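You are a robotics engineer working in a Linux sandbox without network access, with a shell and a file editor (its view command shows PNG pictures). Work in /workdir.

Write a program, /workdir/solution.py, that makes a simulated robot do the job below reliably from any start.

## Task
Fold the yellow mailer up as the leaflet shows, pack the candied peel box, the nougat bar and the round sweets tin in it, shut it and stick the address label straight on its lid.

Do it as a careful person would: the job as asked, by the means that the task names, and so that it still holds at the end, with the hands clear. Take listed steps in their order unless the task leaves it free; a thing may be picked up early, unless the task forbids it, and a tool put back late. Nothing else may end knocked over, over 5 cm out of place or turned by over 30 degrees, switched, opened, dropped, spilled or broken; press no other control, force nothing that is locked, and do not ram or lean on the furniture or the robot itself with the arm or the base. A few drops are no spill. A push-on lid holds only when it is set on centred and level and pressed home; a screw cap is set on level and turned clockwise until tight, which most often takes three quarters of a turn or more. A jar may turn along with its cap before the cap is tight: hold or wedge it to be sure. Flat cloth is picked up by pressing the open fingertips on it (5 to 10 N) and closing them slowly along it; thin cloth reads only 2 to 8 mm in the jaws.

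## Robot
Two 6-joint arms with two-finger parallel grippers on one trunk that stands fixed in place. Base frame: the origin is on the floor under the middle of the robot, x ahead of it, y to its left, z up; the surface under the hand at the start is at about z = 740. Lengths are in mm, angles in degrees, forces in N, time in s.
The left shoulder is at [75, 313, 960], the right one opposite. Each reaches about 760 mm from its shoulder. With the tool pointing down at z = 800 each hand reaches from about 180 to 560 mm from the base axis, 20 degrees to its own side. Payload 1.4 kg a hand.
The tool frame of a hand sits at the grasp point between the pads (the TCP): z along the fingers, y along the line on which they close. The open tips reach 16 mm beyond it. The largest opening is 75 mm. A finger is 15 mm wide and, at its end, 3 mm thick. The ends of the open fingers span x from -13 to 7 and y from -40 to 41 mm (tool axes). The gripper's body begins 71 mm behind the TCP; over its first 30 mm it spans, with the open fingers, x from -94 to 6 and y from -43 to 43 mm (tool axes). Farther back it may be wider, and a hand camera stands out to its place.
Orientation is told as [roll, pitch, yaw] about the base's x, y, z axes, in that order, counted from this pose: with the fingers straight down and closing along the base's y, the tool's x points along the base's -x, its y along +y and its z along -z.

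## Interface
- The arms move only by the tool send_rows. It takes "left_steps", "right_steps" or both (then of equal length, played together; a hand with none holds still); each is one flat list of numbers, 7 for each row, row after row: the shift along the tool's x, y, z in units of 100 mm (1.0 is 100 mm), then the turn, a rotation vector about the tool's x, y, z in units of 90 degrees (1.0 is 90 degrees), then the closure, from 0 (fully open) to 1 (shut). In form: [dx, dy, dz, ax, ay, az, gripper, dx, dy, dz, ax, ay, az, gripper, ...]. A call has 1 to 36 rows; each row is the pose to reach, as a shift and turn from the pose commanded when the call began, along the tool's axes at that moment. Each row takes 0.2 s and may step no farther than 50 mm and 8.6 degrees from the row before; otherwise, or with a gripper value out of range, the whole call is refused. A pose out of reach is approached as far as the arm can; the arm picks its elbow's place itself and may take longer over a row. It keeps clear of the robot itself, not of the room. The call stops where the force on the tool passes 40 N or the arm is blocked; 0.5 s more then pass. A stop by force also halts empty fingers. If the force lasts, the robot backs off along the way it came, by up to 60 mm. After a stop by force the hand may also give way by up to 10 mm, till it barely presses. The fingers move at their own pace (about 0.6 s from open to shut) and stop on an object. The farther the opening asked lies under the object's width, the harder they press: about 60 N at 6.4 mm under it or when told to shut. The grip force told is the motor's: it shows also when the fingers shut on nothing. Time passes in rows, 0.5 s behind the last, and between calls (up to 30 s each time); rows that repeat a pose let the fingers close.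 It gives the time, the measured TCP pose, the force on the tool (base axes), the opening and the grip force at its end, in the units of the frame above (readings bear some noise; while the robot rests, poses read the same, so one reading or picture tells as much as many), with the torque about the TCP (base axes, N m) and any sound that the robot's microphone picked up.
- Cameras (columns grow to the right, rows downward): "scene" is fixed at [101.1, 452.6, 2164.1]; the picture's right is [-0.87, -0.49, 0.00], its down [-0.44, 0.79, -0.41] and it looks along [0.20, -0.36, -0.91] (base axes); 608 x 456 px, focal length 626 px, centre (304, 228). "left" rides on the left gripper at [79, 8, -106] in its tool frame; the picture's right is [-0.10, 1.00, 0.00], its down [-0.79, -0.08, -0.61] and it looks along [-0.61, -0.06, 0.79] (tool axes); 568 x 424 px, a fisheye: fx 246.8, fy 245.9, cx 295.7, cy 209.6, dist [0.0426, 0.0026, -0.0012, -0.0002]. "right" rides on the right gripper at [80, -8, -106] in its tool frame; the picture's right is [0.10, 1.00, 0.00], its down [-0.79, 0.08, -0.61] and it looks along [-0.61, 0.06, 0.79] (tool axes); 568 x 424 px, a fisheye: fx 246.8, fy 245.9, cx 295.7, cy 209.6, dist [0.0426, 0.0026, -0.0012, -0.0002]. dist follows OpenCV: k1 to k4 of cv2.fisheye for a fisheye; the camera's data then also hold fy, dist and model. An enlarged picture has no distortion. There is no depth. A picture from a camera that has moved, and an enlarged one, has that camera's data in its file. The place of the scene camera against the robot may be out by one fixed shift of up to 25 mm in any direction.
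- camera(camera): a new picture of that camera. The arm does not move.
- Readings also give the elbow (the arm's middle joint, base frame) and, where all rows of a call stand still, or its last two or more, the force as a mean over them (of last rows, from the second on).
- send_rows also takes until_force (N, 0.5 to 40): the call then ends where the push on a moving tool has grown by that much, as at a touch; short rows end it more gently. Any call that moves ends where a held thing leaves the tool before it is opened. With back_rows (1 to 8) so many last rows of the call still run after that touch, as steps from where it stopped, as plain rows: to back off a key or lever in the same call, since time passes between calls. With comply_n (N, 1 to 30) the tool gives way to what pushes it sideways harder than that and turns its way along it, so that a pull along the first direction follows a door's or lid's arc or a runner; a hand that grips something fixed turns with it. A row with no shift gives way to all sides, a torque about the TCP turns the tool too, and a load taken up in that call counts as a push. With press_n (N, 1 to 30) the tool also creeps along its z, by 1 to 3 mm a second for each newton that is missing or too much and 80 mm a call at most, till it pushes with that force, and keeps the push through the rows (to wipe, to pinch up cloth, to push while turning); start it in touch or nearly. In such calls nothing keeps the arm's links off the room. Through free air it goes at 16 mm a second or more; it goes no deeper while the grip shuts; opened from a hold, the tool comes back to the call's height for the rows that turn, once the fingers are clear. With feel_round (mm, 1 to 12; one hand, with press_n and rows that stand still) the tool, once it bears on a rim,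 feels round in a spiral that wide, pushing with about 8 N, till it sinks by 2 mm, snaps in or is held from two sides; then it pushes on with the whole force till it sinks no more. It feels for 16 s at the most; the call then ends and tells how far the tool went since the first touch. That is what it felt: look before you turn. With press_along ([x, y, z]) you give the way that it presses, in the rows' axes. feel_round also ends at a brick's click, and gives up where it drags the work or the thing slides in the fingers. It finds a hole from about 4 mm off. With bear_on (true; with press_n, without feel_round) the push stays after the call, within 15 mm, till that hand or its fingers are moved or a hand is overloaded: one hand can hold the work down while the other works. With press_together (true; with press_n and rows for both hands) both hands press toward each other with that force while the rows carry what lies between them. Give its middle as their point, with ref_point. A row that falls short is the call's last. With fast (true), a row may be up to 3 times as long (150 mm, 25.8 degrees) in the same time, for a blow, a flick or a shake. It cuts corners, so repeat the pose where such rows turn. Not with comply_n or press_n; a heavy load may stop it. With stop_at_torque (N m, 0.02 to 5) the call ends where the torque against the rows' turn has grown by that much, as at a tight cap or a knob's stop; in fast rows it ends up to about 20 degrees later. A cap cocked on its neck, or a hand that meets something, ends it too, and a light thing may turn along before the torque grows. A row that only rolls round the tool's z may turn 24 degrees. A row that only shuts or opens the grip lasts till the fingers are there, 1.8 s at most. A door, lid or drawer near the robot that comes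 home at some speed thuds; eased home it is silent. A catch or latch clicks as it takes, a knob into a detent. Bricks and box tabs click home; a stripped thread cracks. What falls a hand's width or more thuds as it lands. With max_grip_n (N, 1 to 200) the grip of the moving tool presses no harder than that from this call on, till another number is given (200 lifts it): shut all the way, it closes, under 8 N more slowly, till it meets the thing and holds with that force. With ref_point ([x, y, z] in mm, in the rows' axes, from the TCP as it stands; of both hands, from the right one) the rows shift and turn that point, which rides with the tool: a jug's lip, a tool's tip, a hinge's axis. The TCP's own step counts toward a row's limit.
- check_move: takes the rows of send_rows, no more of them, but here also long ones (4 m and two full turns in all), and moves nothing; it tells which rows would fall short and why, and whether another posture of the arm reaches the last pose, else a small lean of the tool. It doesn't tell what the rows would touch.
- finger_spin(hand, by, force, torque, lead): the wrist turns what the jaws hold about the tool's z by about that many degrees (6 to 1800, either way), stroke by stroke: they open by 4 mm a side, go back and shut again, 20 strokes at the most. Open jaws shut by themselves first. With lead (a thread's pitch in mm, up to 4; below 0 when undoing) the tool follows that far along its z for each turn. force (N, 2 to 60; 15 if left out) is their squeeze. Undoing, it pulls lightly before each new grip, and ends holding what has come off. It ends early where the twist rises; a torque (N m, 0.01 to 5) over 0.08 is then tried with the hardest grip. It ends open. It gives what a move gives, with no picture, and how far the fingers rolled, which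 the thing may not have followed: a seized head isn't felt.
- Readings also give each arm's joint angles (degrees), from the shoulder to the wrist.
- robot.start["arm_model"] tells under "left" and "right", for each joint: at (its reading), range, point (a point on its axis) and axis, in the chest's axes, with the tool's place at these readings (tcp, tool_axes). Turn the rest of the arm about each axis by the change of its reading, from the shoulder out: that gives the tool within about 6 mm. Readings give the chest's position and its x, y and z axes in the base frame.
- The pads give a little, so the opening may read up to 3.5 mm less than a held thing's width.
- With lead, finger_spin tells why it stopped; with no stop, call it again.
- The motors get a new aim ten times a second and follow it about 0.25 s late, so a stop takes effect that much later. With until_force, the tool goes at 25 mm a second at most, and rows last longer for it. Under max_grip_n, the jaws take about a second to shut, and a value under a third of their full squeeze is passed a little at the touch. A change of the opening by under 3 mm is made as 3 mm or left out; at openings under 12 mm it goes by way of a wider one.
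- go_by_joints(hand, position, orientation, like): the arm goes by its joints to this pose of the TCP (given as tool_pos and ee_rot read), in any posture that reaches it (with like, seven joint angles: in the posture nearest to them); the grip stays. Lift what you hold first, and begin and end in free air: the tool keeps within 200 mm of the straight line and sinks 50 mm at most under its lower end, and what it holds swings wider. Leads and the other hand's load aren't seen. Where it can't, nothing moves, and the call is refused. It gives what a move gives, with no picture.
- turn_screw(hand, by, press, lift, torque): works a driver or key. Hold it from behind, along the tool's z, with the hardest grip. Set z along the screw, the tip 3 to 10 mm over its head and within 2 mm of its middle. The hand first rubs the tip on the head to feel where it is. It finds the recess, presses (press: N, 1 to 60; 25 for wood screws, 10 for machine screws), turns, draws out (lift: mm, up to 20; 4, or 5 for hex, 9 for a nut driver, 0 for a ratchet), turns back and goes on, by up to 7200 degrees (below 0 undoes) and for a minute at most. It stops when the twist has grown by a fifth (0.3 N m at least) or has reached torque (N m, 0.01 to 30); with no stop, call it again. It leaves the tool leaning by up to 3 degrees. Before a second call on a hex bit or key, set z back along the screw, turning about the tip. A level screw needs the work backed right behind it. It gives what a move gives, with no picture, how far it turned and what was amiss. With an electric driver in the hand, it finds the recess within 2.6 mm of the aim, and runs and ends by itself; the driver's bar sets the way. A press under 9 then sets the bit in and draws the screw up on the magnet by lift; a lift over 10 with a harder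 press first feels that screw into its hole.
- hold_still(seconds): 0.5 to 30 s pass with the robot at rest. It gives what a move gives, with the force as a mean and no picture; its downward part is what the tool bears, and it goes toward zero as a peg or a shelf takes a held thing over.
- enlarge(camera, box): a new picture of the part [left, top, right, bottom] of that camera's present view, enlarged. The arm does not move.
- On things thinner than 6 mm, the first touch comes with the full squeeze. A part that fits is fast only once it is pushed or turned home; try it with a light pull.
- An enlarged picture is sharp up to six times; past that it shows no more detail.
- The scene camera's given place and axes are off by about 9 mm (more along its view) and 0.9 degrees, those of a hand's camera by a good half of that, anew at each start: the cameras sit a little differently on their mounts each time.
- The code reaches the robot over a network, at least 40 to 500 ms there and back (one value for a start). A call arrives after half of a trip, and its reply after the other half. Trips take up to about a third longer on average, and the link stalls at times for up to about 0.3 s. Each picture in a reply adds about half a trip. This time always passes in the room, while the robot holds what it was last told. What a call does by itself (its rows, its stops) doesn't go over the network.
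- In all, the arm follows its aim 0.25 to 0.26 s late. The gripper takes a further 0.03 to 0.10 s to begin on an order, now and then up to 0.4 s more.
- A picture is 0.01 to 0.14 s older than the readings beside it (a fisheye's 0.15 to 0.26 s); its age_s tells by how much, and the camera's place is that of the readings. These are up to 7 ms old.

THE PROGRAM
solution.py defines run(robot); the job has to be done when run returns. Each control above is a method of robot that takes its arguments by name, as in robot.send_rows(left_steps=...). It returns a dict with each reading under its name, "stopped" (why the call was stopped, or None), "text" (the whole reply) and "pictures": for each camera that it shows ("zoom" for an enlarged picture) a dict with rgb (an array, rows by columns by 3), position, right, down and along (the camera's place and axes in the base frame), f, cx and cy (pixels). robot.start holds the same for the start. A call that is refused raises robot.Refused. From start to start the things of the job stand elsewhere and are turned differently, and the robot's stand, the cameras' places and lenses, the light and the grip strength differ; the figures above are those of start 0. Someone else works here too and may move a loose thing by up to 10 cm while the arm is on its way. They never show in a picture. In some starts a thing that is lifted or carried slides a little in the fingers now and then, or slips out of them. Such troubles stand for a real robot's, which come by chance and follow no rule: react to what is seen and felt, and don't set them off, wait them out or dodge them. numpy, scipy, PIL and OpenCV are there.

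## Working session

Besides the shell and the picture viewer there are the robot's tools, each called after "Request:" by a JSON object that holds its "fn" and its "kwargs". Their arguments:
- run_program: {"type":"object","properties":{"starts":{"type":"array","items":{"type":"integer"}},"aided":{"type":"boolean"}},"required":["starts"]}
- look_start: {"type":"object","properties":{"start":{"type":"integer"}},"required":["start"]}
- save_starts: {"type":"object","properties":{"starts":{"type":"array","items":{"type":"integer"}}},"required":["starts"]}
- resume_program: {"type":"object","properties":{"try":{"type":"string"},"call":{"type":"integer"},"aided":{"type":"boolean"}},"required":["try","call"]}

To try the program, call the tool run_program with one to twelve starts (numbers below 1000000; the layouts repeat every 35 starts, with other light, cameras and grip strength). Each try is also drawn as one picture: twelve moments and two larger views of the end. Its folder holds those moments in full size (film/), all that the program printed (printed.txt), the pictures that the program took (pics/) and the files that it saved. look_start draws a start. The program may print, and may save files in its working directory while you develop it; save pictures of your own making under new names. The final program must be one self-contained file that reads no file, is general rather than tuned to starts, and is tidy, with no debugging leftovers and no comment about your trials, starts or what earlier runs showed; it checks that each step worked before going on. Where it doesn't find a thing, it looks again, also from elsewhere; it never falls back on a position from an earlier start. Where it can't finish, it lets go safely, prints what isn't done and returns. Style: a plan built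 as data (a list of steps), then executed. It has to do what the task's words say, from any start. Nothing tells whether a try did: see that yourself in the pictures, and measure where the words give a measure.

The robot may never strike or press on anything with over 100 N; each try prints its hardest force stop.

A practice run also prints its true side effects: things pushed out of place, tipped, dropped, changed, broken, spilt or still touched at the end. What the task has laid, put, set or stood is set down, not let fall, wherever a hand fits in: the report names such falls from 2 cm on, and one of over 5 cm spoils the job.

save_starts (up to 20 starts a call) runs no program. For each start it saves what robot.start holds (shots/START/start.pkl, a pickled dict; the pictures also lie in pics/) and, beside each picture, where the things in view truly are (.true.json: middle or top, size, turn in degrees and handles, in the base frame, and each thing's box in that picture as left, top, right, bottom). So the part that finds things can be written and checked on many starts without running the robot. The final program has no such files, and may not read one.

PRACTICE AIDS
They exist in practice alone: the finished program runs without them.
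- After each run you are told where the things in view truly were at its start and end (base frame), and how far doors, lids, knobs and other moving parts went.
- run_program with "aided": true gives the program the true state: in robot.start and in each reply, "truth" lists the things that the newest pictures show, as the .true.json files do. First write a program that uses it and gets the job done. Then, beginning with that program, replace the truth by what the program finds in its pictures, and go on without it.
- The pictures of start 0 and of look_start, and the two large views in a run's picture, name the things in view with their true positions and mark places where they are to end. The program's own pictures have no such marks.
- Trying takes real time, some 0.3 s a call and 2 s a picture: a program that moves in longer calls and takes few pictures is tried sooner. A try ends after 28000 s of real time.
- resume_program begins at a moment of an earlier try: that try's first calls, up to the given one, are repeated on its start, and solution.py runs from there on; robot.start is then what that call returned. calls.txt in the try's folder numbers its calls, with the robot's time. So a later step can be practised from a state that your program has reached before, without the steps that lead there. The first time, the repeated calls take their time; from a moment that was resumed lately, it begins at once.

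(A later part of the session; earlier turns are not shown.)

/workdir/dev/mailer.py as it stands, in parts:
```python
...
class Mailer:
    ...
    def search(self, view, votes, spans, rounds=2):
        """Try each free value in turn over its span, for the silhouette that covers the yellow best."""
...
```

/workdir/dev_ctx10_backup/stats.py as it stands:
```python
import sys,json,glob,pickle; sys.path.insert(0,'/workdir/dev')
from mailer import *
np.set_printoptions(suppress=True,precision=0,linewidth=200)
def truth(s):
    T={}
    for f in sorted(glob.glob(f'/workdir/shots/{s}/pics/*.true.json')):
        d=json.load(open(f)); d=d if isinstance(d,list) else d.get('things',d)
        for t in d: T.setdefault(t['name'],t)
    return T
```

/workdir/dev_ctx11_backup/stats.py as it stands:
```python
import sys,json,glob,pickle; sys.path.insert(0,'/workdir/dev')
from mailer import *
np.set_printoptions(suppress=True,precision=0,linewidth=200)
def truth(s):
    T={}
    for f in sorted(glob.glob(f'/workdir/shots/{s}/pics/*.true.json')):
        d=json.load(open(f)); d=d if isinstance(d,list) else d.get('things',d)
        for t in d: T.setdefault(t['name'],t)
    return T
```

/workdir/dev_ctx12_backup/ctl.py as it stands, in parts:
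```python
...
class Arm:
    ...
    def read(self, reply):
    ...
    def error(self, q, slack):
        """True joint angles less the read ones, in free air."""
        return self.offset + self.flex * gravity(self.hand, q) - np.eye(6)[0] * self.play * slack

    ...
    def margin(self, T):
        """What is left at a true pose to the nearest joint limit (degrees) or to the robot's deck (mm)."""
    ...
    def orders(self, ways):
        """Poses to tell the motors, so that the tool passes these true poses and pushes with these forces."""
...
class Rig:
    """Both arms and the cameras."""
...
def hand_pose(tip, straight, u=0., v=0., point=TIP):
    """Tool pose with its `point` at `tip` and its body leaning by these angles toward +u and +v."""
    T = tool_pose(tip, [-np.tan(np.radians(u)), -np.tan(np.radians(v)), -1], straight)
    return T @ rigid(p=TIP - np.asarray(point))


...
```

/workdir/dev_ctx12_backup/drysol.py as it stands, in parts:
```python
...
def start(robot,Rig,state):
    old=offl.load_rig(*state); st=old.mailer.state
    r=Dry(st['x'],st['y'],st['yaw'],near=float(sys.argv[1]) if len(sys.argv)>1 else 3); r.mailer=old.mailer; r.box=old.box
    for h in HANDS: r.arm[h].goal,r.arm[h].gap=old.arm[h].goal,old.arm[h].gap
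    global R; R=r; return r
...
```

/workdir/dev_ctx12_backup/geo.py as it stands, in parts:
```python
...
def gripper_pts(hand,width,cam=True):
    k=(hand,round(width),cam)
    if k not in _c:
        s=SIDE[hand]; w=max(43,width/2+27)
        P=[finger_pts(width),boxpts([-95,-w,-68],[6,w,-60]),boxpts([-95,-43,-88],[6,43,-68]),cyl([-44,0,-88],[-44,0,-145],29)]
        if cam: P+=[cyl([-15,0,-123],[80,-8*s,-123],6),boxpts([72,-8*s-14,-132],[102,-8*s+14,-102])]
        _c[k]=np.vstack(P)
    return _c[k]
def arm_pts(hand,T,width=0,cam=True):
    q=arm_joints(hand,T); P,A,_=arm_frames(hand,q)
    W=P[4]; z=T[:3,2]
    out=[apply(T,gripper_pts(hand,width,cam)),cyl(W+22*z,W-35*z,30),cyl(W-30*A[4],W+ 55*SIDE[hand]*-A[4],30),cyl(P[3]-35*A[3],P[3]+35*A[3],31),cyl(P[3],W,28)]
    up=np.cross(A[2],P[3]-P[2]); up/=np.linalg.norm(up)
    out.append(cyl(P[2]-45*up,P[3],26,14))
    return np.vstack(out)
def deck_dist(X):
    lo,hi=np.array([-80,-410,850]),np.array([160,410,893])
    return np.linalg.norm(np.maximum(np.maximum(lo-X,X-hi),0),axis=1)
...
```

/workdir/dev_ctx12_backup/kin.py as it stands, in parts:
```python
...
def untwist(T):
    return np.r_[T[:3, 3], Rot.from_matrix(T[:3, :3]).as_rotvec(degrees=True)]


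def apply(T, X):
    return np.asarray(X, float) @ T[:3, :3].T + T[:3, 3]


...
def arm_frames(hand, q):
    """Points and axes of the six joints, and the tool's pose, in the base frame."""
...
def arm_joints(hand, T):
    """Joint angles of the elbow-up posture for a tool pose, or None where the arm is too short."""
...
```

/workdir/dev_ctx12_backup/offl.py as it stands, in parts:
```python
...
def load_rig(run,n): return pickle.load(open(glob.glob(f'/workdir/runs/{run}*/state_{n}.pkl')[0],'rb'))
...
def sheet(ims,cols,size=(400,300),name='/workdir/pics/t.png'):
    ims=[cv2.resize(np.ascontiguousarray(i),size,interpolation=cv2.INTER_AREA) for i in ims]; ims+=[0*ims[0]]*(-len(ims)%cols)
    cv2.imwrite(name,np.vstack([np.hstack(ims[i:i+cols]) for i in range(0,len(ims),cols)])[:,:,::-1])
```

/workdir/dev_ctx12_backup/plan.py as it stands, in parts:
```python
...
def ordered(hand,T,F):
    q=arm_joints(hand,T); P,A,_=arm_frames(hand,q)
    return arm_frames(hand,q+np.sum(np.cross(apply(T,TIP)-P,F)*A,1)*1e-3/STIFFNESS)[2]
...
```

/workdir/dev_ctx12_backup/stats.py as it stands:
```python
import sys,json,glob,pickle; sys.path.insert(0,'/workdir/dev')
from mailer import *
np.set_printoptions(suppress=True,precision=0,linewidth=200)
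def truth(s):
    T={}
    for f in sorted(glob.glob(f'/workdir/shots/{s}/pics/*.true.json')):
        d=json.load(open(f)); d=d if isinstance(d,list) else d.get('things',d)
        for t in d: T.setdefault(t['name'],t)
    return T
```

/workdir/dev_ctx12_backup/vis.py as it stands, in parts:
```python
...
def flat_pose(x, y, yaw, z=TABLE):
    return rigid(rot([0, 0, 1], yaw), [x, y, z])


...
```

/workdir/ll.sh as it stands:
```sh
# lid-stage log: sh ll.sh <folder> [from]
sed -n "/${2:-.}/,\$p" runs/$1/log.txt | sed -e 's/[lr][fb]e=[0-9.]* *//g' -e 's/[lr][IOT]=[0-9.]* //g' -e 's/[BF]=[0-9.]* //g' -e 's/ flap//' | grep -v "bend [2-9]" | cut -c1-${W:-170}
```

```bash
cd /workdir; for s in 1 3 0 5 6 9 12; do echo S$s; sh ll.sh 069_start$s "== 15" | sed -e 's/ r:([^|]*|/ |/' -e 's/[lr]W=[^ ]* *//g' | grep -e "SEE.*tuck" -e astride -e pinched -e "lid 59" -e opened -e "^lid" | head -6; done
```

```text
S1
437 SEE 0.59 x=386 y=10 yaw=-89 lid=1 tuck=72 | box=394,16,-88,t0 
456 astride l:(6,-17,136) e(1,-0,-0) L(-30,0) w75.0 f4 | box=393,17,-88,t0 lid=35 tuck=82 
457 pinched l:(7,-5,127) e(2,-2,-2) L(-30,-9) w36.5 f3 | box=411,17,-87,t0 lid=47 tuck=98 
460 lid 59 l:(7,-22,97) e(2,-1,-4) L(-30,-33) w36.8 f4 | box=411,17,-87,t0 lid=66 tuck=94 
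461 opened l:(5,-40,99) e(0,2,-2) L(-30,-9) w66.2 f2 | box=404,17,-89,t0 lid=67 tuck=70 
lid 0.69 50 0.8 -1.6 -0.4
S3
432 SEE 0.74 x=384 y=26 yaw=-91 lid=-1 tuck=67 | box=396,18,-93,t0 
451 astride l:(6,-17,135) e(1,-0,-1) L(-30,0) w75.0 f4 | box=396,18,-93,t0 lid=35 tuck=84 
452 pinched l:(4,-8,128) e(-1,-5,-1) L(-30,-8) w36.9 f3 | box=396,18,-93,t0 lid=40 tuck=118 
455 lid 59 l:(4,-23,96) e(-1,-2,-5) L(-30,-32) w37.2 f5 | box=396,18,-93,t0 lid=66 tuck=120 
456 opened l:(6,-34,101) e(1,8,0) L(-30,-10) w65.7 f3 | box=396,18,-93,t0 lid=60 tuck=81 
lid 0.55 48 0.8 0.8 -0.4
S0
430 SEE 0.79 x=387 y=13 yaw=-91 lid=-1 tuck=74 | box=400,16,-90,t0 
448 astride l:(6,-17,137) e(1,-0,1) L(-30,0) w74.9 f2 | box=400,16,-90,t0 lid=34 tuck=83 
449 pinched l:(5,-12,124) e(-0,-9,-5) L(-30,-7) w37.1 f3 | box=400,16,-90,t0 lid=45 tuck=115 
452 lid 59 l:(5,-27,94) e(-0,-6,-7) L(-30,-31) w37.1 f5 | box=400,16,-90,t0 lid=69 tuck=114 
453 opened l:(6,-33,101) e(1,9,0) L(-30,-10) w66.6 f4 | box=400,16,-90,t0 lid=60 tuck=108 
lid 0.74 92 -1.6 1.6 -0.4
S5
442 SEE 0.55 x=393 y=18 yaw=-92 lid=0 tuck=69 | box=393,11,-93,t0 
459 astride l:(6,-18,137) e(1,-1,1) L(-30,0) w75.0 f2 | box=392,11,-93,t0 lid=36 tuck=81 
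460 pinched l:(4,-13,122) e(-1,-10,-7) L(-30,-7) w36.8 f4 | box=392,11,-93,t0 lid=46 tuck=118 
463 lid 59 l:(4,-26,89) e(-1,-5,-12) L(-29,-32) w37.0 f6 | box=392,11,-93,t0 lid=71 tuck=118 
464 opened l:(6,-30,97) e(1,12,-4) L(-30,-11) w66.2 f1 | box=392,11,-93,t0 lid=62 tuck=107 
lid 0.79 92 -2.4 -0.0 0.4
S6
424 SEE 0.50 x=391 y=12 yaw=-91 lid=-1 tuck=70 | box=395,4,-92,t0 
443 astride l:(6,-17,138) e(1,-0,2) L(-30,0) w75.0 f2 | box=395,4,-92,t0 lid=36 tuck=80 
444 pinched l:(5,-13,124) e(0,-10,-5) L(-30,-7) w36.4 f2 | box=395,4,-92,t0 lid=47 tuck=113 
447 lid 59 l:(4,-28,91) e(-1,-7,-10) L(-29,-31) w36.6 f5 | box=395,4,-92,t0 lid=72 tuck=112 
448 opened l:(4,-33,98) e(-1,9,-3) L(-30,-10) w66.5 f3 | box=395,4,-92,t0 lid=63 tuck=107 
lid 0.89 92 -2.4 -0.0 -0.4
S9
469 SEE 0.81 x=390 y=20 yaw=-91 lid=1 tuck=78 | box=396,9,-92,t0 
488 astride l:(5,-18,136) e(0,-1,-0) L(-30,0) w74.4 f2 | box=396,9,-92,t0 lid=36 tuck=81 
489 pinched l:(4,-12,126) e(-1,-9,-3) L(-30,-7) w36.8 f3 | box=396,9,-92,t0 lid=45 tuck=113 
492 lid 59 l:(4,-27,93) e(-1,-6,-8) L(-29,-32) w36.8 f5 | box=396,9,-92,t0 lid=70 tuck=114 
493 opened l:(5,-32,101) e(-0,10,0) L(-30,-11) w66.4 f3 | box=396,9,-92,t0 lid=60 tuck=107 
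lid 0.72 88 -1.6 -1.6 0.4
S12
447 SEE 0.77 x=386 y=19 yaw=-91 lid=0 tuck=71 | box=390,23,-90,t0 
468 astride l:(6,-16,135) e(1,1,-1) L(-30,-0) w75.0 f4 | box=390,23,-90,t0 lid=35 tuck=84 
469 pinched l:(1,-11,124) e(-4,-8,-5) L(-30,-7) w37.8 f3 | box=390,23,-90,t0 lid=45 tuck=117 
472 lid 59 l:(0,-26,94) e(-5,-5,-7) L(-29,-32) w36.1 f5 | box=390,23,-90,t0 lid=67 tuck=118 
473 opened l:(0,-34,99) e(-5,8,-2) L(-30,-10) w66.0 f2 | box=390,23,-90,t0 lid=60 tuck=108 
lid 0.74 92 -0.8 -0.0 0.4
```

```bash
cd /workdir; sh ll.sh 069_start1 "== 16" | sed -e 's/[lr]W=[^ ]* *//g' | head -12; grep -c . runs/069_start1/calls.txt; sed -n '437,458p' runs/069_start1/calls.txt | cut -c1-100
```

```text
== 16 fold the lid's wings and tuck in call 437 t=995.7 box=394,16,-88,t0 
451 tipped l:(0,-9,114) e(-5,9,-4) L(-29,-9) w0.0 f5 r:(85,-10,76) e(0,-5,-1) L(38,1) w0.0 f22 | box=393,17,-88,t0 lid=58 tuck=70 
452 off l:(7,20,177) e(2,4,-2) L(-30,-9) w0.0 f3 r:(132,-41,7) e(47,-36,-70) L(23,5) w0.0 f0 | box=393,17,-88,t0 lid=32 tuck=69 
456 astride l:(6,-17,136) e(1,-0,-0) L(-30,0) w75.0 f4 r:(134,-40,6) e(49,-35,-71) L(22,5) w0.0 f2 | box=393,17,-88,t0 lid=35 tuck=82 
457 pinched l:(7,-5,127) e(2,-2,-2) L(-30,-9) w36.5 f3 r:(134,-40,6) e(49,-35,-71) L(22,5) w0.0 f2 | box=411,17,-87,t0 lid=47 tuck=98 
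458 lid 43 l:(6,-12,118) e(1,-2,-3) L(-30,-17) w36.8 f3 r:(134,-40,6) e(49,-35,-71) L(22,5) w0.0 f2 | box=411,17,-87,t0 lid=53 tuck=95 
459 lid 51 l:(7,-18,109) e(2,-2,-3) L(-30,-25) w36.5 f4 r:(134,-40,6) e(49,-35,-71) L(22,5) w0.0 f2 | box=411,17,-87,t0 lid=60 tuck=95 
460 lid 59 l:(7,-22,97) e(2,-1,-4) L(-30,-33) w36.8 f4 r:(134,-40,6) e(49,-35,-71) L(22,5) w0.0 f1 | box=411,17,-87,t0 lid=66 tuck=94 
461 opened l:(5,-40,99) e(0,2,-2) L(-30,-9) w66.2 f2 r:(134,-40,6) e(49,-35,-71) L(22,5) w0.0 f2 | box=404,17,-89,t0 lid=67 tuck=70 
462 lid 75 l:(6,-47,88) e(1,4,-4) L(-30,-4) w75.0 f2 r:(134,-40,6) e(49,-35,-71) L(22,5) w0.0 f2 | box=404,17,-89,t0 lid=77 tuck=70 
463 lid 83 l:(5,-49,80) e(-0,4,-2) L(-30,-4) w75.0 f4 r:(134,-40,6) e(49,-35,-71) L(22,5) w0.0 f2 | box=404,17,-89,t0 lid=83 tuck=68 
464 lid 90 l:(5,-50,77) e(-0,3,3) L(-30,-4) w75.0 f8 r:(134,-40,6) e(49,-35,-71) L(22,5) w0.0 f1 | box=404,17,-89,t0 lid=86 tuck=58 
491
437 996.1 s enlarge
438 999.9 s send_rows
439 1001.7 s send_rows
440 1003.0 s send_rows
441 1004.2 s send_rows
442 1006.9 s send_rows
443 1011.3 s send_rows
444 1013.5 s send_rows
445 1015.1 s send_rows
446 1016.4 s send_rows
447 1017.6 s send_rows
448 1019.7 s send_rows
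449 1021.5 s send_rows
450 1023.4 s send_rows
451 1026.2 s hold_still
452 1028.0 s send_rows
453 1030.3 s send_rows
454 1032.4 s send_rows
455 1033.6 s send_rows
456 1034.8 s send_rows
457 1038.3 s send_rows
458 1040.3 s send_rows
```

```bash
cd /workdir; cat dev/kin.py dev/geo.py dev/offl.py; grep -h "robot's body" runs/06[1-9]*/log.txt | cut -c1-40 | sort | uniq | head -20; grep -l "out of reach" runs/06[1-9]*/log.txt
```

```text
import numpy as np, cv2
from scipy.spatial.transform import Rotation as Rot
from scipy.optimize import least_squares

DOWN = np.diag([-1., 1., -1.])
SIDE = {'left': -1, 'right': 1}
LIMITS = np.array([[-148, 173], [-88, 118], [2, 175], [-88, 88], [2, 178], [-118, 118]], float)


def rot(axis, degrees):
    axis = np.asarray(axis, float)
    return Rot.from_rotvec(axis / np.linalg.norm(axis) * degrees, degrees=True).as_matrix()


def rpy2R(rpy):
    return Rot.from_euler('xyz', rpy, degrees=True).as_matrix() @ DOWN


def R2rpy(R):
    return Rot.from_matrix(R @ DOWN).as_euler('xyz', degrees=True)


def rigid(R=np.eye(3), p=(0, 0, 0)):
    T = np.eye(4)
    T[:3, :3], T[:3, 3] = R, p
    return T


def twist(x):
    """Rigid motion from a shift (mm) and a rotation vector (degrees)."""
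    return rigid(Rot.from_rotvec(np.radians(x[3:6])).as_matrix(), x[:3])


def untwist(T):
    return np.r_[T[:3, 3], Rot.from_matrix(T[:3, :3]).as_rotvec(degrees=True)]


def apply(T, X):
    return np.asarray(X, float) @ T[:3, :3].T + T[:3, 3]


inv = np.linalg.inv


def arm_frames(hand, q):
    """Points and axes of the six joints, and the tool's pose, in the base frame."""
    s = SIDE[hand]
    points = np.array([[60, 0, 0], [80, 0, 0], [80, 0, 264], [20, 0, 509], [20, 0, 583], [20, 0, 583.]]) + [0, -300 * s, 960]
    axes = np.array([[0, 0, s], [0, 1, 0], [0, 1, 0], [0, 1, 0], [s, 0, 0], [0, 1, 0.]])
    T, P, A = np.eye(4), [], []
    for p, a, angle in zip(points, axes, np.radians(q)):
        P.append(apply(T, p))
        A.append(T[:3, :3] @ a)
        R = cv2.Rodrigues(a * angle)[0]
        T = T @ rigid(R, p - R @ p)
    tool = rigid(np.array([[1, 0, 0], [0, 0, s], [0, -s, 0.]]), [64, -133.7 * s, 1543])
    return np.array(P), np.array(A), T @ tool


def arm_joints(hand, T):
    """Joint angles of the elbow-up posture for a tool pose, or None where the arm is too short."""
    s = SIDE[hand]
    wrist = apply(T, [-44, 0, -166.3]) - [60, -300 * s, 960]
    heading = np.arctan2(wrist[1], wrist[0])
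    out, across = np.array([np.cos(heading), np.sin(heading), 0]), np.array([-np.sin(heading), np.cos(heading), 0])
    z = T[:3, 2]
    pitch = np.arctan2(z @ out, z[2])
    if pitch < -0.5:
        pitch += 2 * np.pi
    q5 = np.arccos(np.clip(s * (z @ across), -1, 1))
    r, h = wrist @ out - 20 - 74 * np.sin(pitch), wrist[2] - 74 * np.cos(pitch)
    upper, fore, crank = 264., np.hypot(245, 60), np.arctan2(60, 245)
    c = (r * r + h * h - upper ** 2 - fore ** 2) / (2 * upper * fore)
    if abs(c) > 1:
        return None
    bend = np.arccos(c)
    q2 = np.arctan2(r, h) - np.arctan2(fore * np.sin(bend), upper + fore * np.cos(bend))
    q3 = bend + crank
    q = np.degrees([s * heading, q2, q3, pitch - q2 - q3, q5, 0])
    R = arm_frames(hand, q)[2][:3, :3].T @ T[:3, :3]
    q[5] = s * np.degrees(np.arctan2(R[1, 0], R[0, 0]))
    return q


def joint_margin(hand, T):
    q = arm_joints(hand, T)
    return -99. if q is None else float(np.min(np.minimum(q - LIMITS[:, 0], LIMITS[:, 1] - q)))
"""Dev only: surface points of the gripper and wrist, card panels, clearances."""
from ctl import *
from scipy.spatial import cKDTree, ConvexHull
def finger_pts(width):
    P=[]
    for d in np.r_[0:70:3,76]:
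        z=16-d; xl=np.interp(d,[0,48,67,76],[-6,-56,-95,-95]); t=np.interp(d,[0,10,28,45,68,76],[2.2,4,8,14,25,27])
        for x in np.linspace(xl,6,int((6-xl)/4)+2):
            for s in (-1,1):
                P+=[(x,s*width/2,z),(x,s*(width/2+t),z)]
                if x in (xl,6): P+=[(x,s*(width/2+k*t),z) for k in (.25,.5,.75)]
    return np.array(P)
def boxpts(lo,hi,step=7):
    ax=[np.linspace(a,b,int((b-a)/step)+2) for a,b in zip(lo,hi)]
    G=np.stack(np.meshgrid(*ax),-1).reshape(-1,3)
    return G[((G==lo)|(G==hi)).any(1)]
def cyl(a,b,r,step=9):
    a,b=np.array(a,float),np.array(b,float); d=(b-a)/np.linalg.norm(b-a); e=np.cross(d,[.3,.5,.81]); e/=np.linalg.norm(e); f=np.cross(d,e)
    ring=[np.cos(t)*e+np.sin(t)*f for t in np.linspace(0,6.283,int(6.283*r/step)+2)]
    return np.array([a+(b-a)*s+r*q for s in np.linspace(0,1,int(np.linalg.norm(b-a)/step)+2) for q in ring]+[c+r*k*q for c in (a,b) for k in (.3,.65) for q in ring[::2]])
_c={}
def gripper_pts(hand,width,cam=True):
    k=(hand,round(width),cam)
    if k not in _c:
        s=SIDE[hand]; w=max(43,width/2+27)
        P=[finger_pts(width),boxpts([-95,-w,-68],[6,w,-60]),boxpts([-95,-43,-88],[6,43,-68]),cyl([-44,0,-88],[-44,0,-145],29)]
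        if cam: P+=[cyl([-15,0,-123],[80,-8*s,-123],6),boxpts([72,-8*s-14,-132],[102,-8*s+14,-102])]
        _c[k]=np.vstack(P)
    return _c[k]
def arm_pts(hand,T,width=0,cam=True):
    q=arm_joints(hand,T); P,A,_=arm_frames(hand,q)
    W=P[4]; z=T[:3,2]
    out=[apply(T,gripper_pts(hand,width,cam)),cyl(W+22*z,W-35*z,30),cyl(W-30*A[4],W+ 55*SIDE[hand]*-A[4],30),cyl(P[3]-35*A[3],P[3]+35*A[3],31),cyl(P[3],W,28)]
    up=np.cross(A[2],P[3]-P[2]); up/=np.linalg.norm(up)
    out.append(cyl(P[2]-45*up,P[3],26,14))
    return np.vstack(out)
def deck_dist(X):
    lo,hi=np.array([-80,-410,850]),np.array([160,410,893])
    return np.linalg.norm(np.maximum(np.maximum(lo-X,X-hi),0),axis=1)
def arms_dist(A,B):
    d,i=cKDTree(A).query(B); k=d.argmin(); return d[k],i[k],k
"""Dev only: pictures of a run as Views."""
import json, pickle, glob
from PIL import Image
from mailer import *
def load_view(png):
    d=json.load(open(png[:-4]+'.json')); d['rgb']=np.array(Image.open(png).convert('RGB')); return View(d)
def load_rig(run,n): return pickle.load(open(glob.glob(f'/workdir/runs/{run}*/state_{n}.pkl')[0],'rb'))
def make_view(d):
    P=d['pose']; return View(dict(rgb=d['rgb'],right=P[:3,0],down=P[:3,1],along=P[:3,2],position=P[:3,3],f=d['f'][0],fy=d['f'][1],cx=d['centre'][0]+.5,cy=d['centre'][1]+.5,dist=d['dist']))
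def load_views(folder):
    D,T=pickle.load(open(folder+'/views.pkl','rb')); return [(n,make_view(d)) for n,d in D],T
def sheet(ims,cols,size=(400,300),name='/workdir/pics/t.png'):
    ims=[cv2.resize(np.ascontiguousarray(i),size,interpolation=cv2.INTER_AREA) for i in ims]; ims+=[0*ims[0]]*(-len(ims)%cols)
    cv2.imwrite(name,np.vstack([np.hstack(ims[i:i+cols]) for i in range(0,len(ims),cols)])[:,:,::-1])
   !100 send_rows None ["left hand out o
   !181 send_rows None ["left hand out o
   !182 send_rows None ["left hand out o
   !184 send_rows None ["left hand out o
   !229 send_rows None ["left hand out o
   !230 send_rows None ["left hand out o
   !231 send_rows None ["left hand out o
   !232 send_rows None ["left hand out o
   !233 send_rows None ["left hand out o
   !234 send_rows None ["left hand out o
   !235 send_rows None ["left hand out o
   !236 send_rows None ["left hand out o
   !237 send_rows None ["left hand out o
   !240 send_rows None ["left hand out o
   !241 send_rows stopped in row 3 (left
   !256 send_rows None ["left hand out o
   !257 send_rows None ["left hand out o
   !258 send_rows None ["left hand out o
   !259 send_rows None ["left hand out o
   !260 send_rows None ["left hand out o
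runs/061_start4/log.txt
runs/065_start16/log.txt
runs/065_start4/log.txt
runs/069_start3/log.txt
runs/069_start4/log.txt
```

```bash
cd /workdir; for r in 061_start4 065_start16 065_start4 069_start3; do echo $r; grep -e "out of reach" -e "^==" runs/$r/log.txt | sed -e 's/send_rows.*can: //' | awk '/^==/{s=$2;next} {if(c[s]++<2) print "after",s,$0}' | cut -c1-170; done; cat > /tmp/t.py <<'EOF'
import sys; sys.path.insert(0,'/workdir/dev')
from offl import *; from fold import *; import geo
rig=load_rig('069_start4',82); rig.box=flat_pose(337,148,-90)
for h in HANDS: print(h,rig.arm[h].offset,rig.arm[h].flex.round(2))
for s,m in ((-1,-1),(1,1),(-1,1),(1,-1)):
  arm=rig.arm[HAND[s]]
  for lean in (-2,25,50):
    way,edge=np.array([0,-1.,0]),np.array([m,0,0.])
    inner = np.array([0, -(OPEN / 2 + 1.2) * np.sign(np.cross(-UP, edge) @ way), 16])
    T=rig.box@hand_pose([m*45,-56,CARD],edge,*(-lean*way[:2]),inner); arm.point=inner*[1,.4,1]
    try: O=arm.orders([Way(T,rig.box[:3,:3]@(-18*UP-2*way),75)])[0]
    except Trouble: continue
    X=geo.arm_pts(arm.hand,O,75); d=geo.deck_dist(X)
    print(s,m,lean,'margin',round(arm.margin(T)),'deck',d.min().round(),X[d.argmin()].round(),apply(inv(O),X[d.argmin()]).round(),arm.ordered.round())
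EOF
python3 /tmp/t.py
```

```text
061_start4
after 9    !229 row 2 (row 2: the arm would meet the robot's body; short by 4.0 mm and 1.0 degrees)"]
after 9    !230 row 2 (row 2: the arm would meet the robot's body; short by 10.0 mm and 2.0 degrees)"]
065_start16
after 3    !98 row 5 (row 5: the arm would meet the robot's body; short by 4.0 mm and 1.0 degrees)"]
after 3    !99 row 1 (row 1: the arm would meet the robot's body; short by 9.0 mm and 1.0 degrees)"]
065_start4
after 8    !181 row 1 (row 1: the arm would meet the robot's body; short by 5.0 mm and 1.0 degrees)"]
after 8    !182 row 1 (row 1: the arm would meet the robot's body; short by 30.0 mm and 6.0 degrees)"]
069_start3
after 9    !212 row 1 (row 1: the arm can't take that pose from this posture; short by 0.0 mm and 4.0 degrees)"]
left [-1.1 -0.6  0.1  1.9 -0.4  1. ] [0.  0.1 0.1 0.9 0.8 0. ]
right [ 0.8 -0.7  0.5 -0.5  0.3 -0.2] [0.  0.1 0.1 0.8 1.  0. ]
-1 -1 -2 margin 14 deck 29.0 [189. 145. 897.] [ -47.  -41. -157.] [ 42.  21. 147.  10.  88. -51.]
-1 -1 25 margin 40 deck 86.0 [242.  83. 824.] [-95. -64. -68.] [ 31.  37. 120.  32.  78. -66.]
-1 -1 50 margin 9 deck 152.0 [302.  84. 797.] [-95. -65. -60.] [ 26.  59.  90.  56.  73. -79.]
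1 1 -2 margin 26 deck 48.0 [202. 135. 915.] [ -37.   40. -217.] [ 68.  66.  68.  48.  90. -21.]
-1 1 -2 margin -12 deck 0.0 [158.  46. 852.] [  84.   22. -132.] [ 42.  22. 147.  17.  96. 114.]
-1 1 25 margin 1 deck 78.0 [230. 103. 815.] [  6.  64. -68.] [ 32.  37. 120.  38.  86. 114.]
-1 1 50 margin 9 deck 148.0 [296.  88. 792.] [  6.  65. -60.] [ 26.  60.  90.  60.  79. 110.]
1 -1 -2 margin -41 deck 43.0 [200. 129. 908.] [ -24.  -33. -221.] [ 67.  68.  69.  58.  94. 114.]
```

```bash
cd /workdir; cat > /tmp/t.py <<'EOF'
import sys,re; sys.path.insert(0,'/workdir/dev')
from offl import *; from fold import *; import geo
for f in sorted(glob.glob('/workdir/runs/06[159]*/log.txt')):
    t=open(f).read(); m=re.search(r'^== 3 .*call (\d+)',t,re.M)
    if not m: continue
    run=f.split('/')[-2]; rig=pickle.load(open(f.replace('log.txt',f'state_{m[1]}.pkl'),'rb'))
    rest=t[m.end():]; d=re.search(r'^\d+ down (\w):\((-?\d+).*',rest,re.M)
    if not d: continue
    x,y,yaw=map(float,re.findall(r'SEE \S+ x=(\S+) y=(\S+) yaw=(\S+)',rest[:d.start()])[-1]); rig.box=flat_pose(x,y,yaw)
    s=1 if d[1]=='r' else -1; mm=np.sign(int(d[2])); arm=rig.arm[HAND[s]]
    way,edge=np.array([0,-1.,0]),np.array([mm,0,0.])
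    inner = np.array([0, -(OPEN / 2 + 1.2) * np.sign(np.cross(-UP, edge) @ way), 16])
    T=rig.box@hand_pose([mm*45,-56,CARD],edge,*(2*way[:2]),inner); arm.point=inner*[1,.4,1]
    O=arm.orders([Way(T,rig.box[:3,:3]@(-18*UP-2*way),75)])[0]
    X=geo.arm_pts(arm.hand,O,75); dd=geo.deck_dist(X); q=arm_joints(arm.hand,T); Tr=arm_frames(arm.hand,q-arm.error(q,0))[2]
    G=apply(O,geo.gripper_pts(arm.hand,75))
    print(run,s,mm,x,y,yaw,'far-301',round(rig.far-301),'margin',round(arm.margin(T)),round(arm.margin(Tr)),'deck',dd.min().round(),'palm',G[G[:,0].argmin()].round(),'SHORT' if 'out of reach' in rest[:d.end()+400] else '')
EOF
python3 /tmp/t.py; python3 - <<'EOF'
import sys; sys.path.insert(0,'/workdir/dev')
import stats
print({t['name'] for s in range(20) for t in stats.truth(s).values() if 'mailer' not in t['name']} if isinstance(stats.truth(0),dict) else {t['name'] for s in range(20) for t in stats.truth(s) if 'mailer' not in t['name']})
EOF
```

```text
061_start1 1 1 351.0 -43.0 -84.0 far-301 351 margin 34 35 deck 43.0 palm [170.  -7. 795.] 
061_start2 1 1 350.0 -62.0 -93.0 far-301 440 margin 35 30 deck 43.0 palm [ 168. -119.  794.] 
061_start3 -1 -1 351.0 -12.0 -88.0 far-301 410 margin 38 33 deck 35.0 palm [174. -76. 788.] 
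061_start4 -1 -1 339.0 142.0 -90.0 far-301 303 margin 15 15 deck 31.0 palm [166.  89. 809.] 
061_start9 -1 -1 345.0 90.0 -92.0 far-301 427 margin 25 26 deck 35.0 palm [169.  39. 797.] 
065_start1 1 1 344.0 -54.0 -92.0 far-301 351 margin 33 34 deck 47.0 palm [174.   7. 792.] 
065_start12 1 1 345.0 -34.0 -89.0 far-301 346 margin 34 32 deck 43.0 palm [168.  15. 792.] 
065_start16 1 1 337.0 -3.0 -90.0 far-301 328 margin 26 23 deck 37.0 palm [160.  44. 791.] SHORT
065_start3 -1 -1 354.0 -12.0 -86.0 far-301 411 margin 39 35 deck 38.0 palm [176.  19. 783.] 
065_start4 -1 -1 340.0 149.0 -90.0 far-301 303 margin 14 15 deck 32.0 palm [167.  95. 810.] 
065_start9 -1 -1 346.0 78.0 -90.0 far-301 427 margin 28 29 deck 36.0 palm [172.  22. 794.] 
069_start0 1 1 353.0 -71.0 -88.0 far-301 408 margin 30 31 deck 52.0 palm [182. -22. 794.] 
069_start1 1 1 348.0 -52.0 -92.0 far-301 351 margin 35 36 deck 50.0 palm [178. -92. 787.] 
069_start12 1 1 343.0 -35.0 -89.0 far-301 346 margin 32 30 deck 41.0 palm [167.  14. 793.] 
069_start3 -1 -1 355.0 -11.0 -86.0 far-301 410 margin 40 36 deck 39.0 palm [177.  20. 783.] 
069_start4 -1 -1 337.0 148.0 -90.0 far-301 303 margin 14 14 deck 29.0 palm [164.  94. 810.] SHORT
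069_start5 -1 -1 347.0 42.0 -89.0 far-301 386 margin 36 32 deck 37.0 palm [171. -10. 791.] 
069_start6 -1 -1 344.0 12.0 -91.0 far-301 346 margin 33 32 deck 36.0 palm [169. -38. 783.] 
069_start9 -1 -1 348.0 79.0 -90.0 far-301 427 margin 29 30 deck 38.0 palm [174.  22. 795.] 
{'address label', 'order board', 'blue t-shirt', 'round sweets tin', 'nougat bar', 'label feeder', 'candied peel box', 't-shirt basket'}
```

```bash
cd /workdir; cat > /tmp/t.py <<'EOF'
import sys,re; sys.path.insert(0,'/workdir/dev')
from offl import *
ims=[pickle.load(open(f,'rb'))[0]['rgb'] for f in ('runs/069_start4/see_0092.pkl',sorted(glob.glob('runs/065_start16/see_009*.pkl'))[0])]
sheet(ims,2,(600,450))
EOF
python3 /tmp/t.py; for r in 061_start4 065_start4 069_start4; do echo $r; sed -n '1,/== 4/p' runs/$r/log.txt | grep -e SEE -e "^==" | cut -c1-75 | sed 's/call.*//' | head -16; done
```

```text
061_start4
== 0 calibrate the arms on the flat mailer 
== 1 find room for folding 
44 SEE 0.94 x=305 y=141 yaw=-105 | box=312,138,-106,t0
53 SEE 0.90 x=335 y=149 yaw=-91 | box=343,146,-92,t0
66 SEE 0.89 x=335 y=151 yaw=-91 lI=22 | box=343,148,-92,t0 lI=22
== 2 lift the left side flap 
67 SEE 0.89 x=335 y=151 yaw=-91 | box=343,148,-92,t0 lI=22
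80 SEE 0.87 x=335 y=151 yaw=-91 rI=22 | box=343,148,-92,t0 lI=22
== 3 lift the right side flap 
81 SEE 0.86 x=335 y=151 yaw=-91 | box=343,148,-92,t0 lI=22
92 SEE 0.88 x=339 y=142 yaw=-90 | box=347,138,-91,t0 lI=22
105 SEE 0.85 x=338 y=142 yaw=-90 F=22 | F=21 box=346,138,-91,t0 lI=22
== 4 lift the front wall 
065_start4
== 0 calibrate the arms on the flat mailer 
== 1 find room for folding 
45 SEE 0.95 x=304 y=141 yaw=-105 | box=312,138,-106,t0
56 SEE 0.92 x=334 y=146 yaw=-93 | box=342,143,-94,t0
69 SEE 0.89 x=334 y=149 yaw=-93 lI=22 | box=342,146,-94,t0 lI=22
== 2 lift the left side flap 
70 SEE 0.89 x=334 y=149 yaw=-93 | box=342,146,-94,t0 lI=22
83 SEE 0.87 x=334 y=148 yaw=-93 rI=22 | box=342,145,-94,t0 lI=22
== 3 lift the right side flap 
84 SEE 0.85 x=334 y=148 yaw=-93 | box=342,145,-94,t0 lI=22
93 SEE 0.86 x=340 y=149 yaw=-90 | box=348,145,-91,t0 lI=22
104 SEE 0.86 x=339 y=148 yaw=-90 F=22 | F=21 box=347,145,-91,t0 lI=22
== 4 lift the front wall 
069_start4
== 0 calibrate the arms on the flat mailer 
== 1 find room for folding 
45 SEE 0.95 x=305 y=142 yaw=-105 | box=312,138,-106,t0
55 SEE 0.91 x=335 y=145 yaw=-92 | box=343,141,-93,t0
68 SEE 0.92 x=335 y=147 yaw=-92 lI=22 | box=343,143,-93,t0 lI=22
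== 2 lift the left side flap 
69 SEE 0.90 x=335 y=148 yaw=-92 | box=343,143,-93,t0 lI=22
82 SEE 0.87 x=335 y=146 yaw=-92 rI=22 | box=343,142,-93,t0 lI=22
== 3 lift the right side flap 
83 SEE 0.87 x=335 y=146 yaw=-92 | box=343,142,-93,t0 lI=22
92 SEE 0.87 x=337 y=148 yaw=-90 | box=345,144,-91,t0 lI=22
104 SEE 0.85 x=316 y=153 yaw=-88 F=-1 | box=324,149,-89,t0 lI=22
105 SEE 0.85 x=316 y=153 yaw=-88 | box=324,149,-89,t0 lI=22
```

View /workdir/pics/t.png

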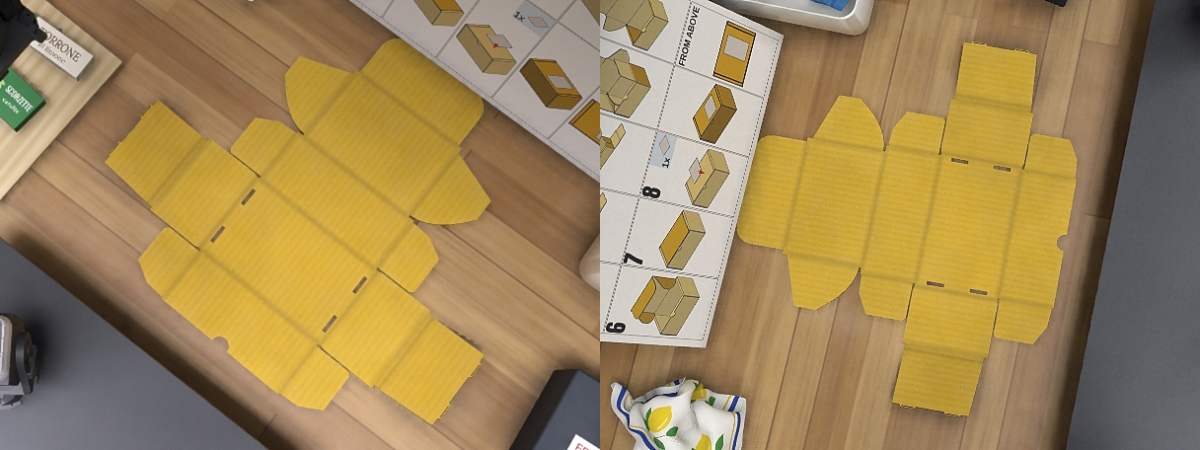

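```bash
cd /workdir; cat > solution.py <<'EOF'
import sys,re; sys.path.insert(0,'/workdir/dev')
from steps import *
import geo
def run(robot):
    rig=Rig(robot); out=open('log.txt','w')
    for s,y,z,gap,lean,side_lean in [(-1,190,710,75,0,0),(-1,190,710,30,0,0),(-1,190,740,75,0,0),(-1,190,680,75,0,0),(-1,190,710,75,8,0),(-1,190,710,75,-8,0),(-1,190,710,75,0,20),(-1,190,710,75,0,-20),(-1,190,710,75,0,40),(-1,190,710,75,0,-35),
                       (-1,40,710,75,0,0),(-1,40,740,75,0,0),(-1,40,680,75,0,0),(-1,40,710,75,0,20),(-1,40,710,75,0,-20),(-1,40,710,75,0,40),(1,-40,710,75,0,0),(1,-40,710,30,0,0),(1,-190,710,75,0,0)]:
        h=HAND[s]; arm=rig.arm[h]; xs=np.r_[330,np.arange(262,160,-3.)]
        Ts=[flat_pose(x,y,-90,z)@hand_pose([0,0,0],[s,0,0],s*side_lean,lean) for x in xs]
        r=robot.check_move(**{h+'_steps':[float(v) for T in Ts for v in (*untwist(inv(arm.reading)@T)/[100,100,100,90,90,90],1-gap/75)]})
        m=re.search(r'row (\d+)',r['text']); k=int(m[1])-1 if m else -1
        G=geo.arm_pts(h,Ts[k],gap); d=geo.deck_dist(G); P=apply(Ts[k],geo.gripper_pts(h,gap))
        print(s,y,z,gap,lean,side_lean,'x',xs[k],'deck',d.min().round(),G[d.argmin()].round(),'palm',P[P[:,0].argmin()].round(),file=out)
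    print(r['text'][:500],file=out)
EOF
```

```text
(no output)
```

Request:
{"fn": "resume_program", "kwargs": {"try": "069_start4", "call": 2}}

```text
start 4: the program ran to its end; ended at 5 s after 19 calls; force stops 0; side effects: none; picture: runs/070_start4/film.png
truly, at the start (base frame, mm): yellow mailer middle [312.0, 138.0, 741.0], turned -106.0 degrees; candied peel box middle [298.0, 523.0, 757.0], turned -96.0 degrees; yellow mailer inside top [316.0, 137.0, 743.0], turned -106.0 degrees; nougat bar middle [378.0, 520.0, 757.0], turned -89.0 degrees; round sweets tin middle [218.0, 526.0, 757.0], turned -92.0 degrees; address label middle [332.0, -235.0, 815.0], turned -85.0 degrees; yellow mailer right outer wall middle [278.0, 18.0, 741.0], turned to -0.0 degrees (shut 90.0, open 0.0); yellow mailer right wall top middle [267.0, -20.0, 741.0], turned to 0.0 degrees (shut 90.0, open 0.0); yellow mailer right inner wall middle [256.0, -58.0, 741.0], turned to 0.0 degrees (shut 90.0, open 0.0); yellow mailer right front ear middle [197.0, 58.0, 741.0], turned to -0.0 degrees (shut 90.0, open 0.0); yellow mailer right back ear middle [368.0, 9.0, 741.0], turned to 0.0 degrees (shut 90.0, open 0.0); yellow mailer front wall middle [226.0, 163.0, 741.0], turned to 0.0 degrees (shut 90.0, open 0.0); yellow mailer back wall middle [400.0, 114.0, 741.0], turned to -0.0 degrees (shut 90.0, open 0.0); order board middle [298.0, 523.0, 744.0], turned -92.0 degrees; yellow mailer right lid wing middle [456.0, -11.0, 741.0], turned to 0.0 degrees (shut 90.0, open 0.0); label feeder middle [375.0, -231.0, 777.0], turned -85.0 degrees
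truly, at the end (base frame, mm): yellow mailer middle [312.0, 138.0, 741.0], turned -106.0 degrees; candied peel box middle [298.0, 523.0, 757.0], turned -96.0 degrees; yellow mailer inside top [316.0, 137.0, 743.0], turned -106.0 degrees; nougat bar middle [378.0, 520.0, 757.0], turned -89.0 degrees; round sweets tin middle [218.0, 526.0, 757.0], turned -92.0 degrees; address label middle [332.0, -235.0, 815.0], turned -85.0 degrees; order board middle [298.0, 523.0, 744.0], turned -92.0 degrees; yellow mailer left inner wall middle [368.0, 335.0, 741.0], turned to 0.0 degrees (shut 90.0, open 0.0); yellow mailer left front ear middle [257.0, 268.0, 741.0], turned to -0.0 degrees (shut 90.0, open 0.0); yellow mailer left wall top middle [358.0, 297.0, 741.0], turned to 0.0 degrees (shut 90.0, open 0.0); yellow mailer left outer wall middle [347.0, 259.0, 741.0], turned to -0.0 degrees (shut 90.0, open 0.0); label feeder middle [375.0, -231.0, 777.0], turned -85.0 degrees; yellow mailer front wall middle [226.0, 163.0, 741.0], turned to 0.0 degrees (shut 90.0, open 0.0); yellow mailer left back ear middle [428.0, 219.0, 741.0], turned to 0.0 degrees (shut 90.0, open 0.0)
truly, parts that move: yellow mailer right outer wall turns from 90 (shut) to 0 (open) degrees: -0 at the start, -0 to -0 on the way, -0 at the end; yellow mailer right wall top turns from 90 (shut) to 0 (open) degrees: 0 at the start, 0 to 0 on the way, 0 at the end; yellow mailer right inner wall turns from 90 (shut) to 0 (open) degrees: 0 at the start, 0 to 0 on the way, 0 at the end; yellow mailer right front ear turns from 90 (shut) to 0 (open) degrees: -0 at the start, -0 to -0 on the way, -0 at the end; yellow mailer right back ear turns from 90 (shut) to 0 (open) degrees: 0 at the start, 0 to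 0 on the way, 0 at the end; yellow mailer front wall turns from 90 (shut) to 0 (open) degrees: 0 at the start, 0 to 0 on the way, 0 at the end; yellow mailer back wall turns from 90 (shut) to 0 (open) degrees: -0 at the start, -0 to -0 on the way, -0 at the end; yellow mailer right lid wing turns from 90 (shut) to 0 (open) degrees: 0 at the start, 0 to 0 on the way, 0 at the end
```

```bash
cd /workdir; cat runs/070*/log.txt
```

```text
-1 190 710 75 0 0 x 214.0 deck 12.0 [172. 146. 893.] palm [150.  95. 786.]
-1 190 710 30 0 0 x 214.0 deck 12.0 [172. 146. 893.] palm [171. 115. 794.]
-1 190 740 75 0 0 x 214.0 deck 13.0 [171. 115. 844.] palm [150.  95. 816.]
-1 190 680 75 0 0 x 181.0 deck 0.0 [155. 161. 857.] palm [116. 161. 756.]
-1 190 710 75 8 0 x 202.0 deck 25.0 [185. 144. 894.] palm [149. 114. 794.]
-1 190 710 75 -8 0 x 208.0 deck 0.0 [158. 150. 857.] palm [132.  95. 784.]
-1 190 710 75 0 20 x 214.0 deck 13.0 [173. 200. 892.] palm [150. 127. 814.]
-1 190 710 75 0 -20 x 187.0 deck 0.0 [159. 102. 857.] palm [122. 133. 770.]
-1 190 710 75 0 40 x 214.0 deck 11.0 [171. 184. 851.] palm [150. 166. 829.]
-1 190 710 75 0 -35 x 181.0 deck 0.0 [157.  58. 853.] palm [117. 116. 751.]
-1 40 710 75 0 0 x 214.0 deck 14.0 [174.   9. 891.] palm [150. -55. 786.]
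-1 40 740 75 0 0 x 214.0 deck 13.0 [171. -35. 844.] palm [150. -55. 816.]
-1 40 680 75 0 0 x 181.0 deck 0.0 [155.  11. 857.] palm [116.  11. 756.]
-1 40 710 75 0 20 x 214.0 deck 13.0 [173.  71. 895.] palm [150. -23. 814.]
-1 40 710 75 0 -20 x 190.0 deck 0.0 [159. -50. 892.] palm [126. -17. 770.]
-1 40 710 75 0 40 x 214.0 deck 11.0 [171.  34. 851.] palm [150.  16. 829.]
1 -40 710 75 0 0 x 223.0 deck 33.0 [193.   2. 870.] palm [158.  55. 786.]
1 -40 710 30 0 0 x 223.0 deck 33.0 [193.   2. 870.] palm [180.  55. 794.]
1 -190 710 75 0 0 x 220.0 deck 30.0 [ 190. -148.  870.] palm [156. -95. 786.]
right hand would fall short: row 16, 17, 18, 19, 20, 21, 22, 23, 24, 25, 26, 27, 28, 29, 30, 31, 32, 33, 34, 35 (row 16: the arm would meet the robot's body; short by 6.0 mm and 0.0 degrees; no clear posture reaches the last pose from here)
```

```bash
cd /workdir; sed -n '97,102p' runs/069_start4/calls.txt; grep -A4 -B2 "out of reach" runs/069_start3/log.txt | cut -c1-150; sed -n '209,214p' runs/069_start3/calls.txt; cat > /tmp/t.py <<'EOF'
import sys; sys.path.insert(0,'/workdir/dev')
from offl import *; import stats
o=[]
for s in range(20):
    T=stats.truth(s); t=T['yellow mailer'] if isinstance(T,dict) else [t for t in T if t['name']=='yellow mailer'][0]
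    o.append(round(apply(flat_pose(*t['centre'][:2],t['yaw']),BLANK)[:,0].max()-301))
print(o)
EOF
python3 /tmp/t.py; for s in 0 1 3 5 6 9 12; do echo S$s $(grep -c "press 20" runs/069_start$s/log.txt) rounds; grep -e "FAILED" -e "^   !" -e "miss" runs/069_start$s/log.txt | cut -c1-150; done
```

```text
97 182.2 s send_rows
98 184.0 s send_rows
99 185.3 s send_rows
100 187.1 s send_rows
101 192.1 s send_rows
102 194.3 s send_rows
210 press 3 None 0.0 l:(-82,-41,78) e(2,-0,1) L(-1,-28) w12.7 f1 | B=82 F=82 box=414,-15,-87,t0 lI=110 lO=90 lT=69 lbe=90 lfe=90 
211 press 3 0 0.0 l:(-84,-40,76) e(1,1,-1) L(-0,-28) w8.7 f5 | B=82 F=82 box=414,-15,-87,t0 lI=111 lO=90 lT=69 lbe=90 lfe=90 
   !212 send_rows None ["left hand out of reach, approached as far as the arm can: row 1 (row 1: the arm can't take that pose from this posture; short
212 press 3 14 0.0 l:(-84,-40,77) e(0,0,0) L(-0,-28) w13.9 f2 | B=82 F=82 box=414,-15,-87,t0 lI=110 lO=90 lT=68 lbe=90 lfe=90 
   !213 send_rows stopped in row 5 (left hand): the held thing left the tool; the commanded pose is now the measured one []
215 press 3 9.1 0.0 l:(-85,-40,76) e(-0,1,-1) L(-0,-28) w8.4 f6 | B=82 F=82 box=414,-15,-87,t0 lI=109 lO=90 lT=71 lbe=90 lfe=90 
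216 press 20 None 0.0 l:(-81,-39,76) e(4,2,-1) L(-1,-28) w8.4 f22 | B=82 F=82 box=414,-15,-87,t0 lI=109 lO=90 lT=71 lbe=90 lfe=90 
209 456.7 s send_rows
210 458.9 s send_rows
211 461.2 s send_rows
212 462.6 s send_rows
213 465.6 s send_rows
214 467.4 s send_rows
[422, 360, 424, 424, 310, 388, 353, 411, 414, 434, 384, 334, 352, 371, 432, 364, 333, 333, 380, 369]
S0 2 rounds
FAILED 2 lift the left side flap
   !205 send_rows stopped in row 4 (left hand): the held thing left the tool; the commanded pose is now the measured one []
   !215 send_rows None ['heard: click, click']
   !257 send_rows stopped in row 4 (right hand): the held thing left the tool; the commanded pose is now the measured one []
   !272 send_rows None ['heard: click, click']
   !366 send_rows None ['the left forearm leant on something, up to 4 N']
   !367 send_rows None ['the left forearm leant on something, up to 7 N']
S1 2 rounds
   miss 166 {'left': array([ 2., 14., -3.])}
   !195 send_rows stopped in row 3 (left hand): the held thing left the tool; the commanded pose is now the measured one []
   !198 send_rows stopped in row 4 (left hand): the held thing left the tool; the commanded pose is now the measured one []
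   !200 send_rows stopped in row 3 (left hand): the held thing left the tool; the commanded pose is now the measured one []
   !205 send_rows stopped in row 2 (left hand): the held thing left the tool; the commanded pose is now the measured one []
   !219 send_rows None ['heard: click, click']
   !263 send_rows stopped in row 3 (right hand): the held thing left the tool; the commanded pose is now the measured one []
   !273 send_rows None ['heard: click, click']
   !370 send_rows None ['the left forearm leant on something, up to 7 N']
FAILED 17 tuck the lid in
FAILED 17 tuck the lid in
S3 3 rounds
   !186 send_rows stopped in row 3 (left hand): the held thing left the tool; the commanded pose is now the measured one []
   !189 send_rows stopped in row 4 (left hand): the held thing left the tool; the commanded pose is now the measured one []
   !212 send_rows None ["left hand out of reach, approached as far as the arm can: row 1 (row 1: the arm can't take that pose from this posture; short
   !213 send_rows stopped in row 5 (left hand): the held thing left the tool; the commanded pose is now the measured one []
   !223 send_rows stopped in row 5 (left hand): the held thing left the tool; the commanded pose is now the measured one []
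   !227 send_rows None ['heard: click, click']
   !277 send_rows None ['heard: click, click']
   !370 send_rows None ['the left forearm leant on something, up to 6 N']
   !371 send_rows None ['the left forearm leant on something, up to 11 N']
FAILED 17 tuck the lid in
FAILED 17 tuck the lid in
S5 2 rounds
   !191 send_rows stopped in row 3 (left hand): the held thing left the tool; the commanded pose is now the measured one []
   !194 send_rows stopped in row 3 (left hand): the held thing left the tool; the commanded pose is now the measured one []
   !213 send_rows None ['heard: click, click']
   !253 send_rows stopped in row 3 (right hand): the held thing left the tool; the commanded pose is now the measured one []
   !268 send_rows None ['heard: click, click']
   !297 send_rows stopped in row 6 (left hand): the held thing left the tool; the commanded pose is now the measured one []
FAILED 13 pack the round sweets tin
   !376 send_rows None ['the left forearm leant on something, up to 5 N']
   !377 send_rows None ['the left forearm leant on something, up to 7 N']
S6 2 rounds
   !206 send_rows stopped in row 3 (left hand): the held thing left the tool; the commanded pose is now the measured one []
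   !209 send_rows stopped in row 3 (left hand): the held thing left the tool; the commanded pose is now the measured one []
   !220 send_rows None ['heard: click, click']
   !259 send_rows stopped in row 3 (right hand): the held thing left the tool; the commanded pose is now the measured one []
   !262 send_rows stopped in row 4 (right hand): the held thing left the tool; the commanded pose is now the measured one []
   !268 send_rows stopped in row 1 (right hand): the held thing left the tool; the commanded pose is now the measured one []
   !271 send_rows None ['heard: click, click']
   !363 send_rows None ['the left forearm leant on something, up to 5 N']
   !364 send_rows None ['the left forearm leant on something, up to 10 N']
S9 2 rounds
   miss 183 {'left': array([ 6., 12.,  5.])}
   !212 send_rows stopped in row 3 (left hand): the held thing left the tool; the commanded pose is now the measured one []
   !215 send_rows stopped in row 3 (left hand): the held thing left the tool; the commanded pose is now the measured one []
   !227 send_rows None ['heard: click, click']
   !286 send_rows stopped in row 7 (right hand): the held thing left the tool; the commanded pose is now the measured one []
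   !288 send_rows None ['heard: click, click']
   !345 send_rows stopped in row 1 (left hand): the held thing left the tool; the commanded pose is now the measured one []
FAILED 14 pack the candied peel box
   !405 send_rows None ['the left forearm leant on something, up to 5 N']
   !406 send_rows None ['the left forearm leant on something, up to 11 N']
S12 2 rounds
   !214 send_rows stopped in row 3 (left hand): the held thing left the tool; the commanded pose is now the measured one []
   !217 send_rows stopped in row 4 (left hand): the held thing left the tool; the commanded pose is now the measured one []
   !222 send_rows stopped in row 3 (left hand): the held thing left the tool; the commanded pose is now the measured one []
   !232 send_rows stopped in row 6 (left hand): the held thing left the tool; the commanded pose is now the measured one []
   !236 send_rows None ['heard: click, click']
   !280 send_rows stopped in row 3 (right hand): the held thing left the tool; the commanded pose is now the measured one []
   !288 send_rows None ['heard: click, click']
   !382 send_rows None ['the left forearm leant on something, up to 4 N']
   !383 send_rows None ['the left forearm leant on something, up to 8 N']
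```

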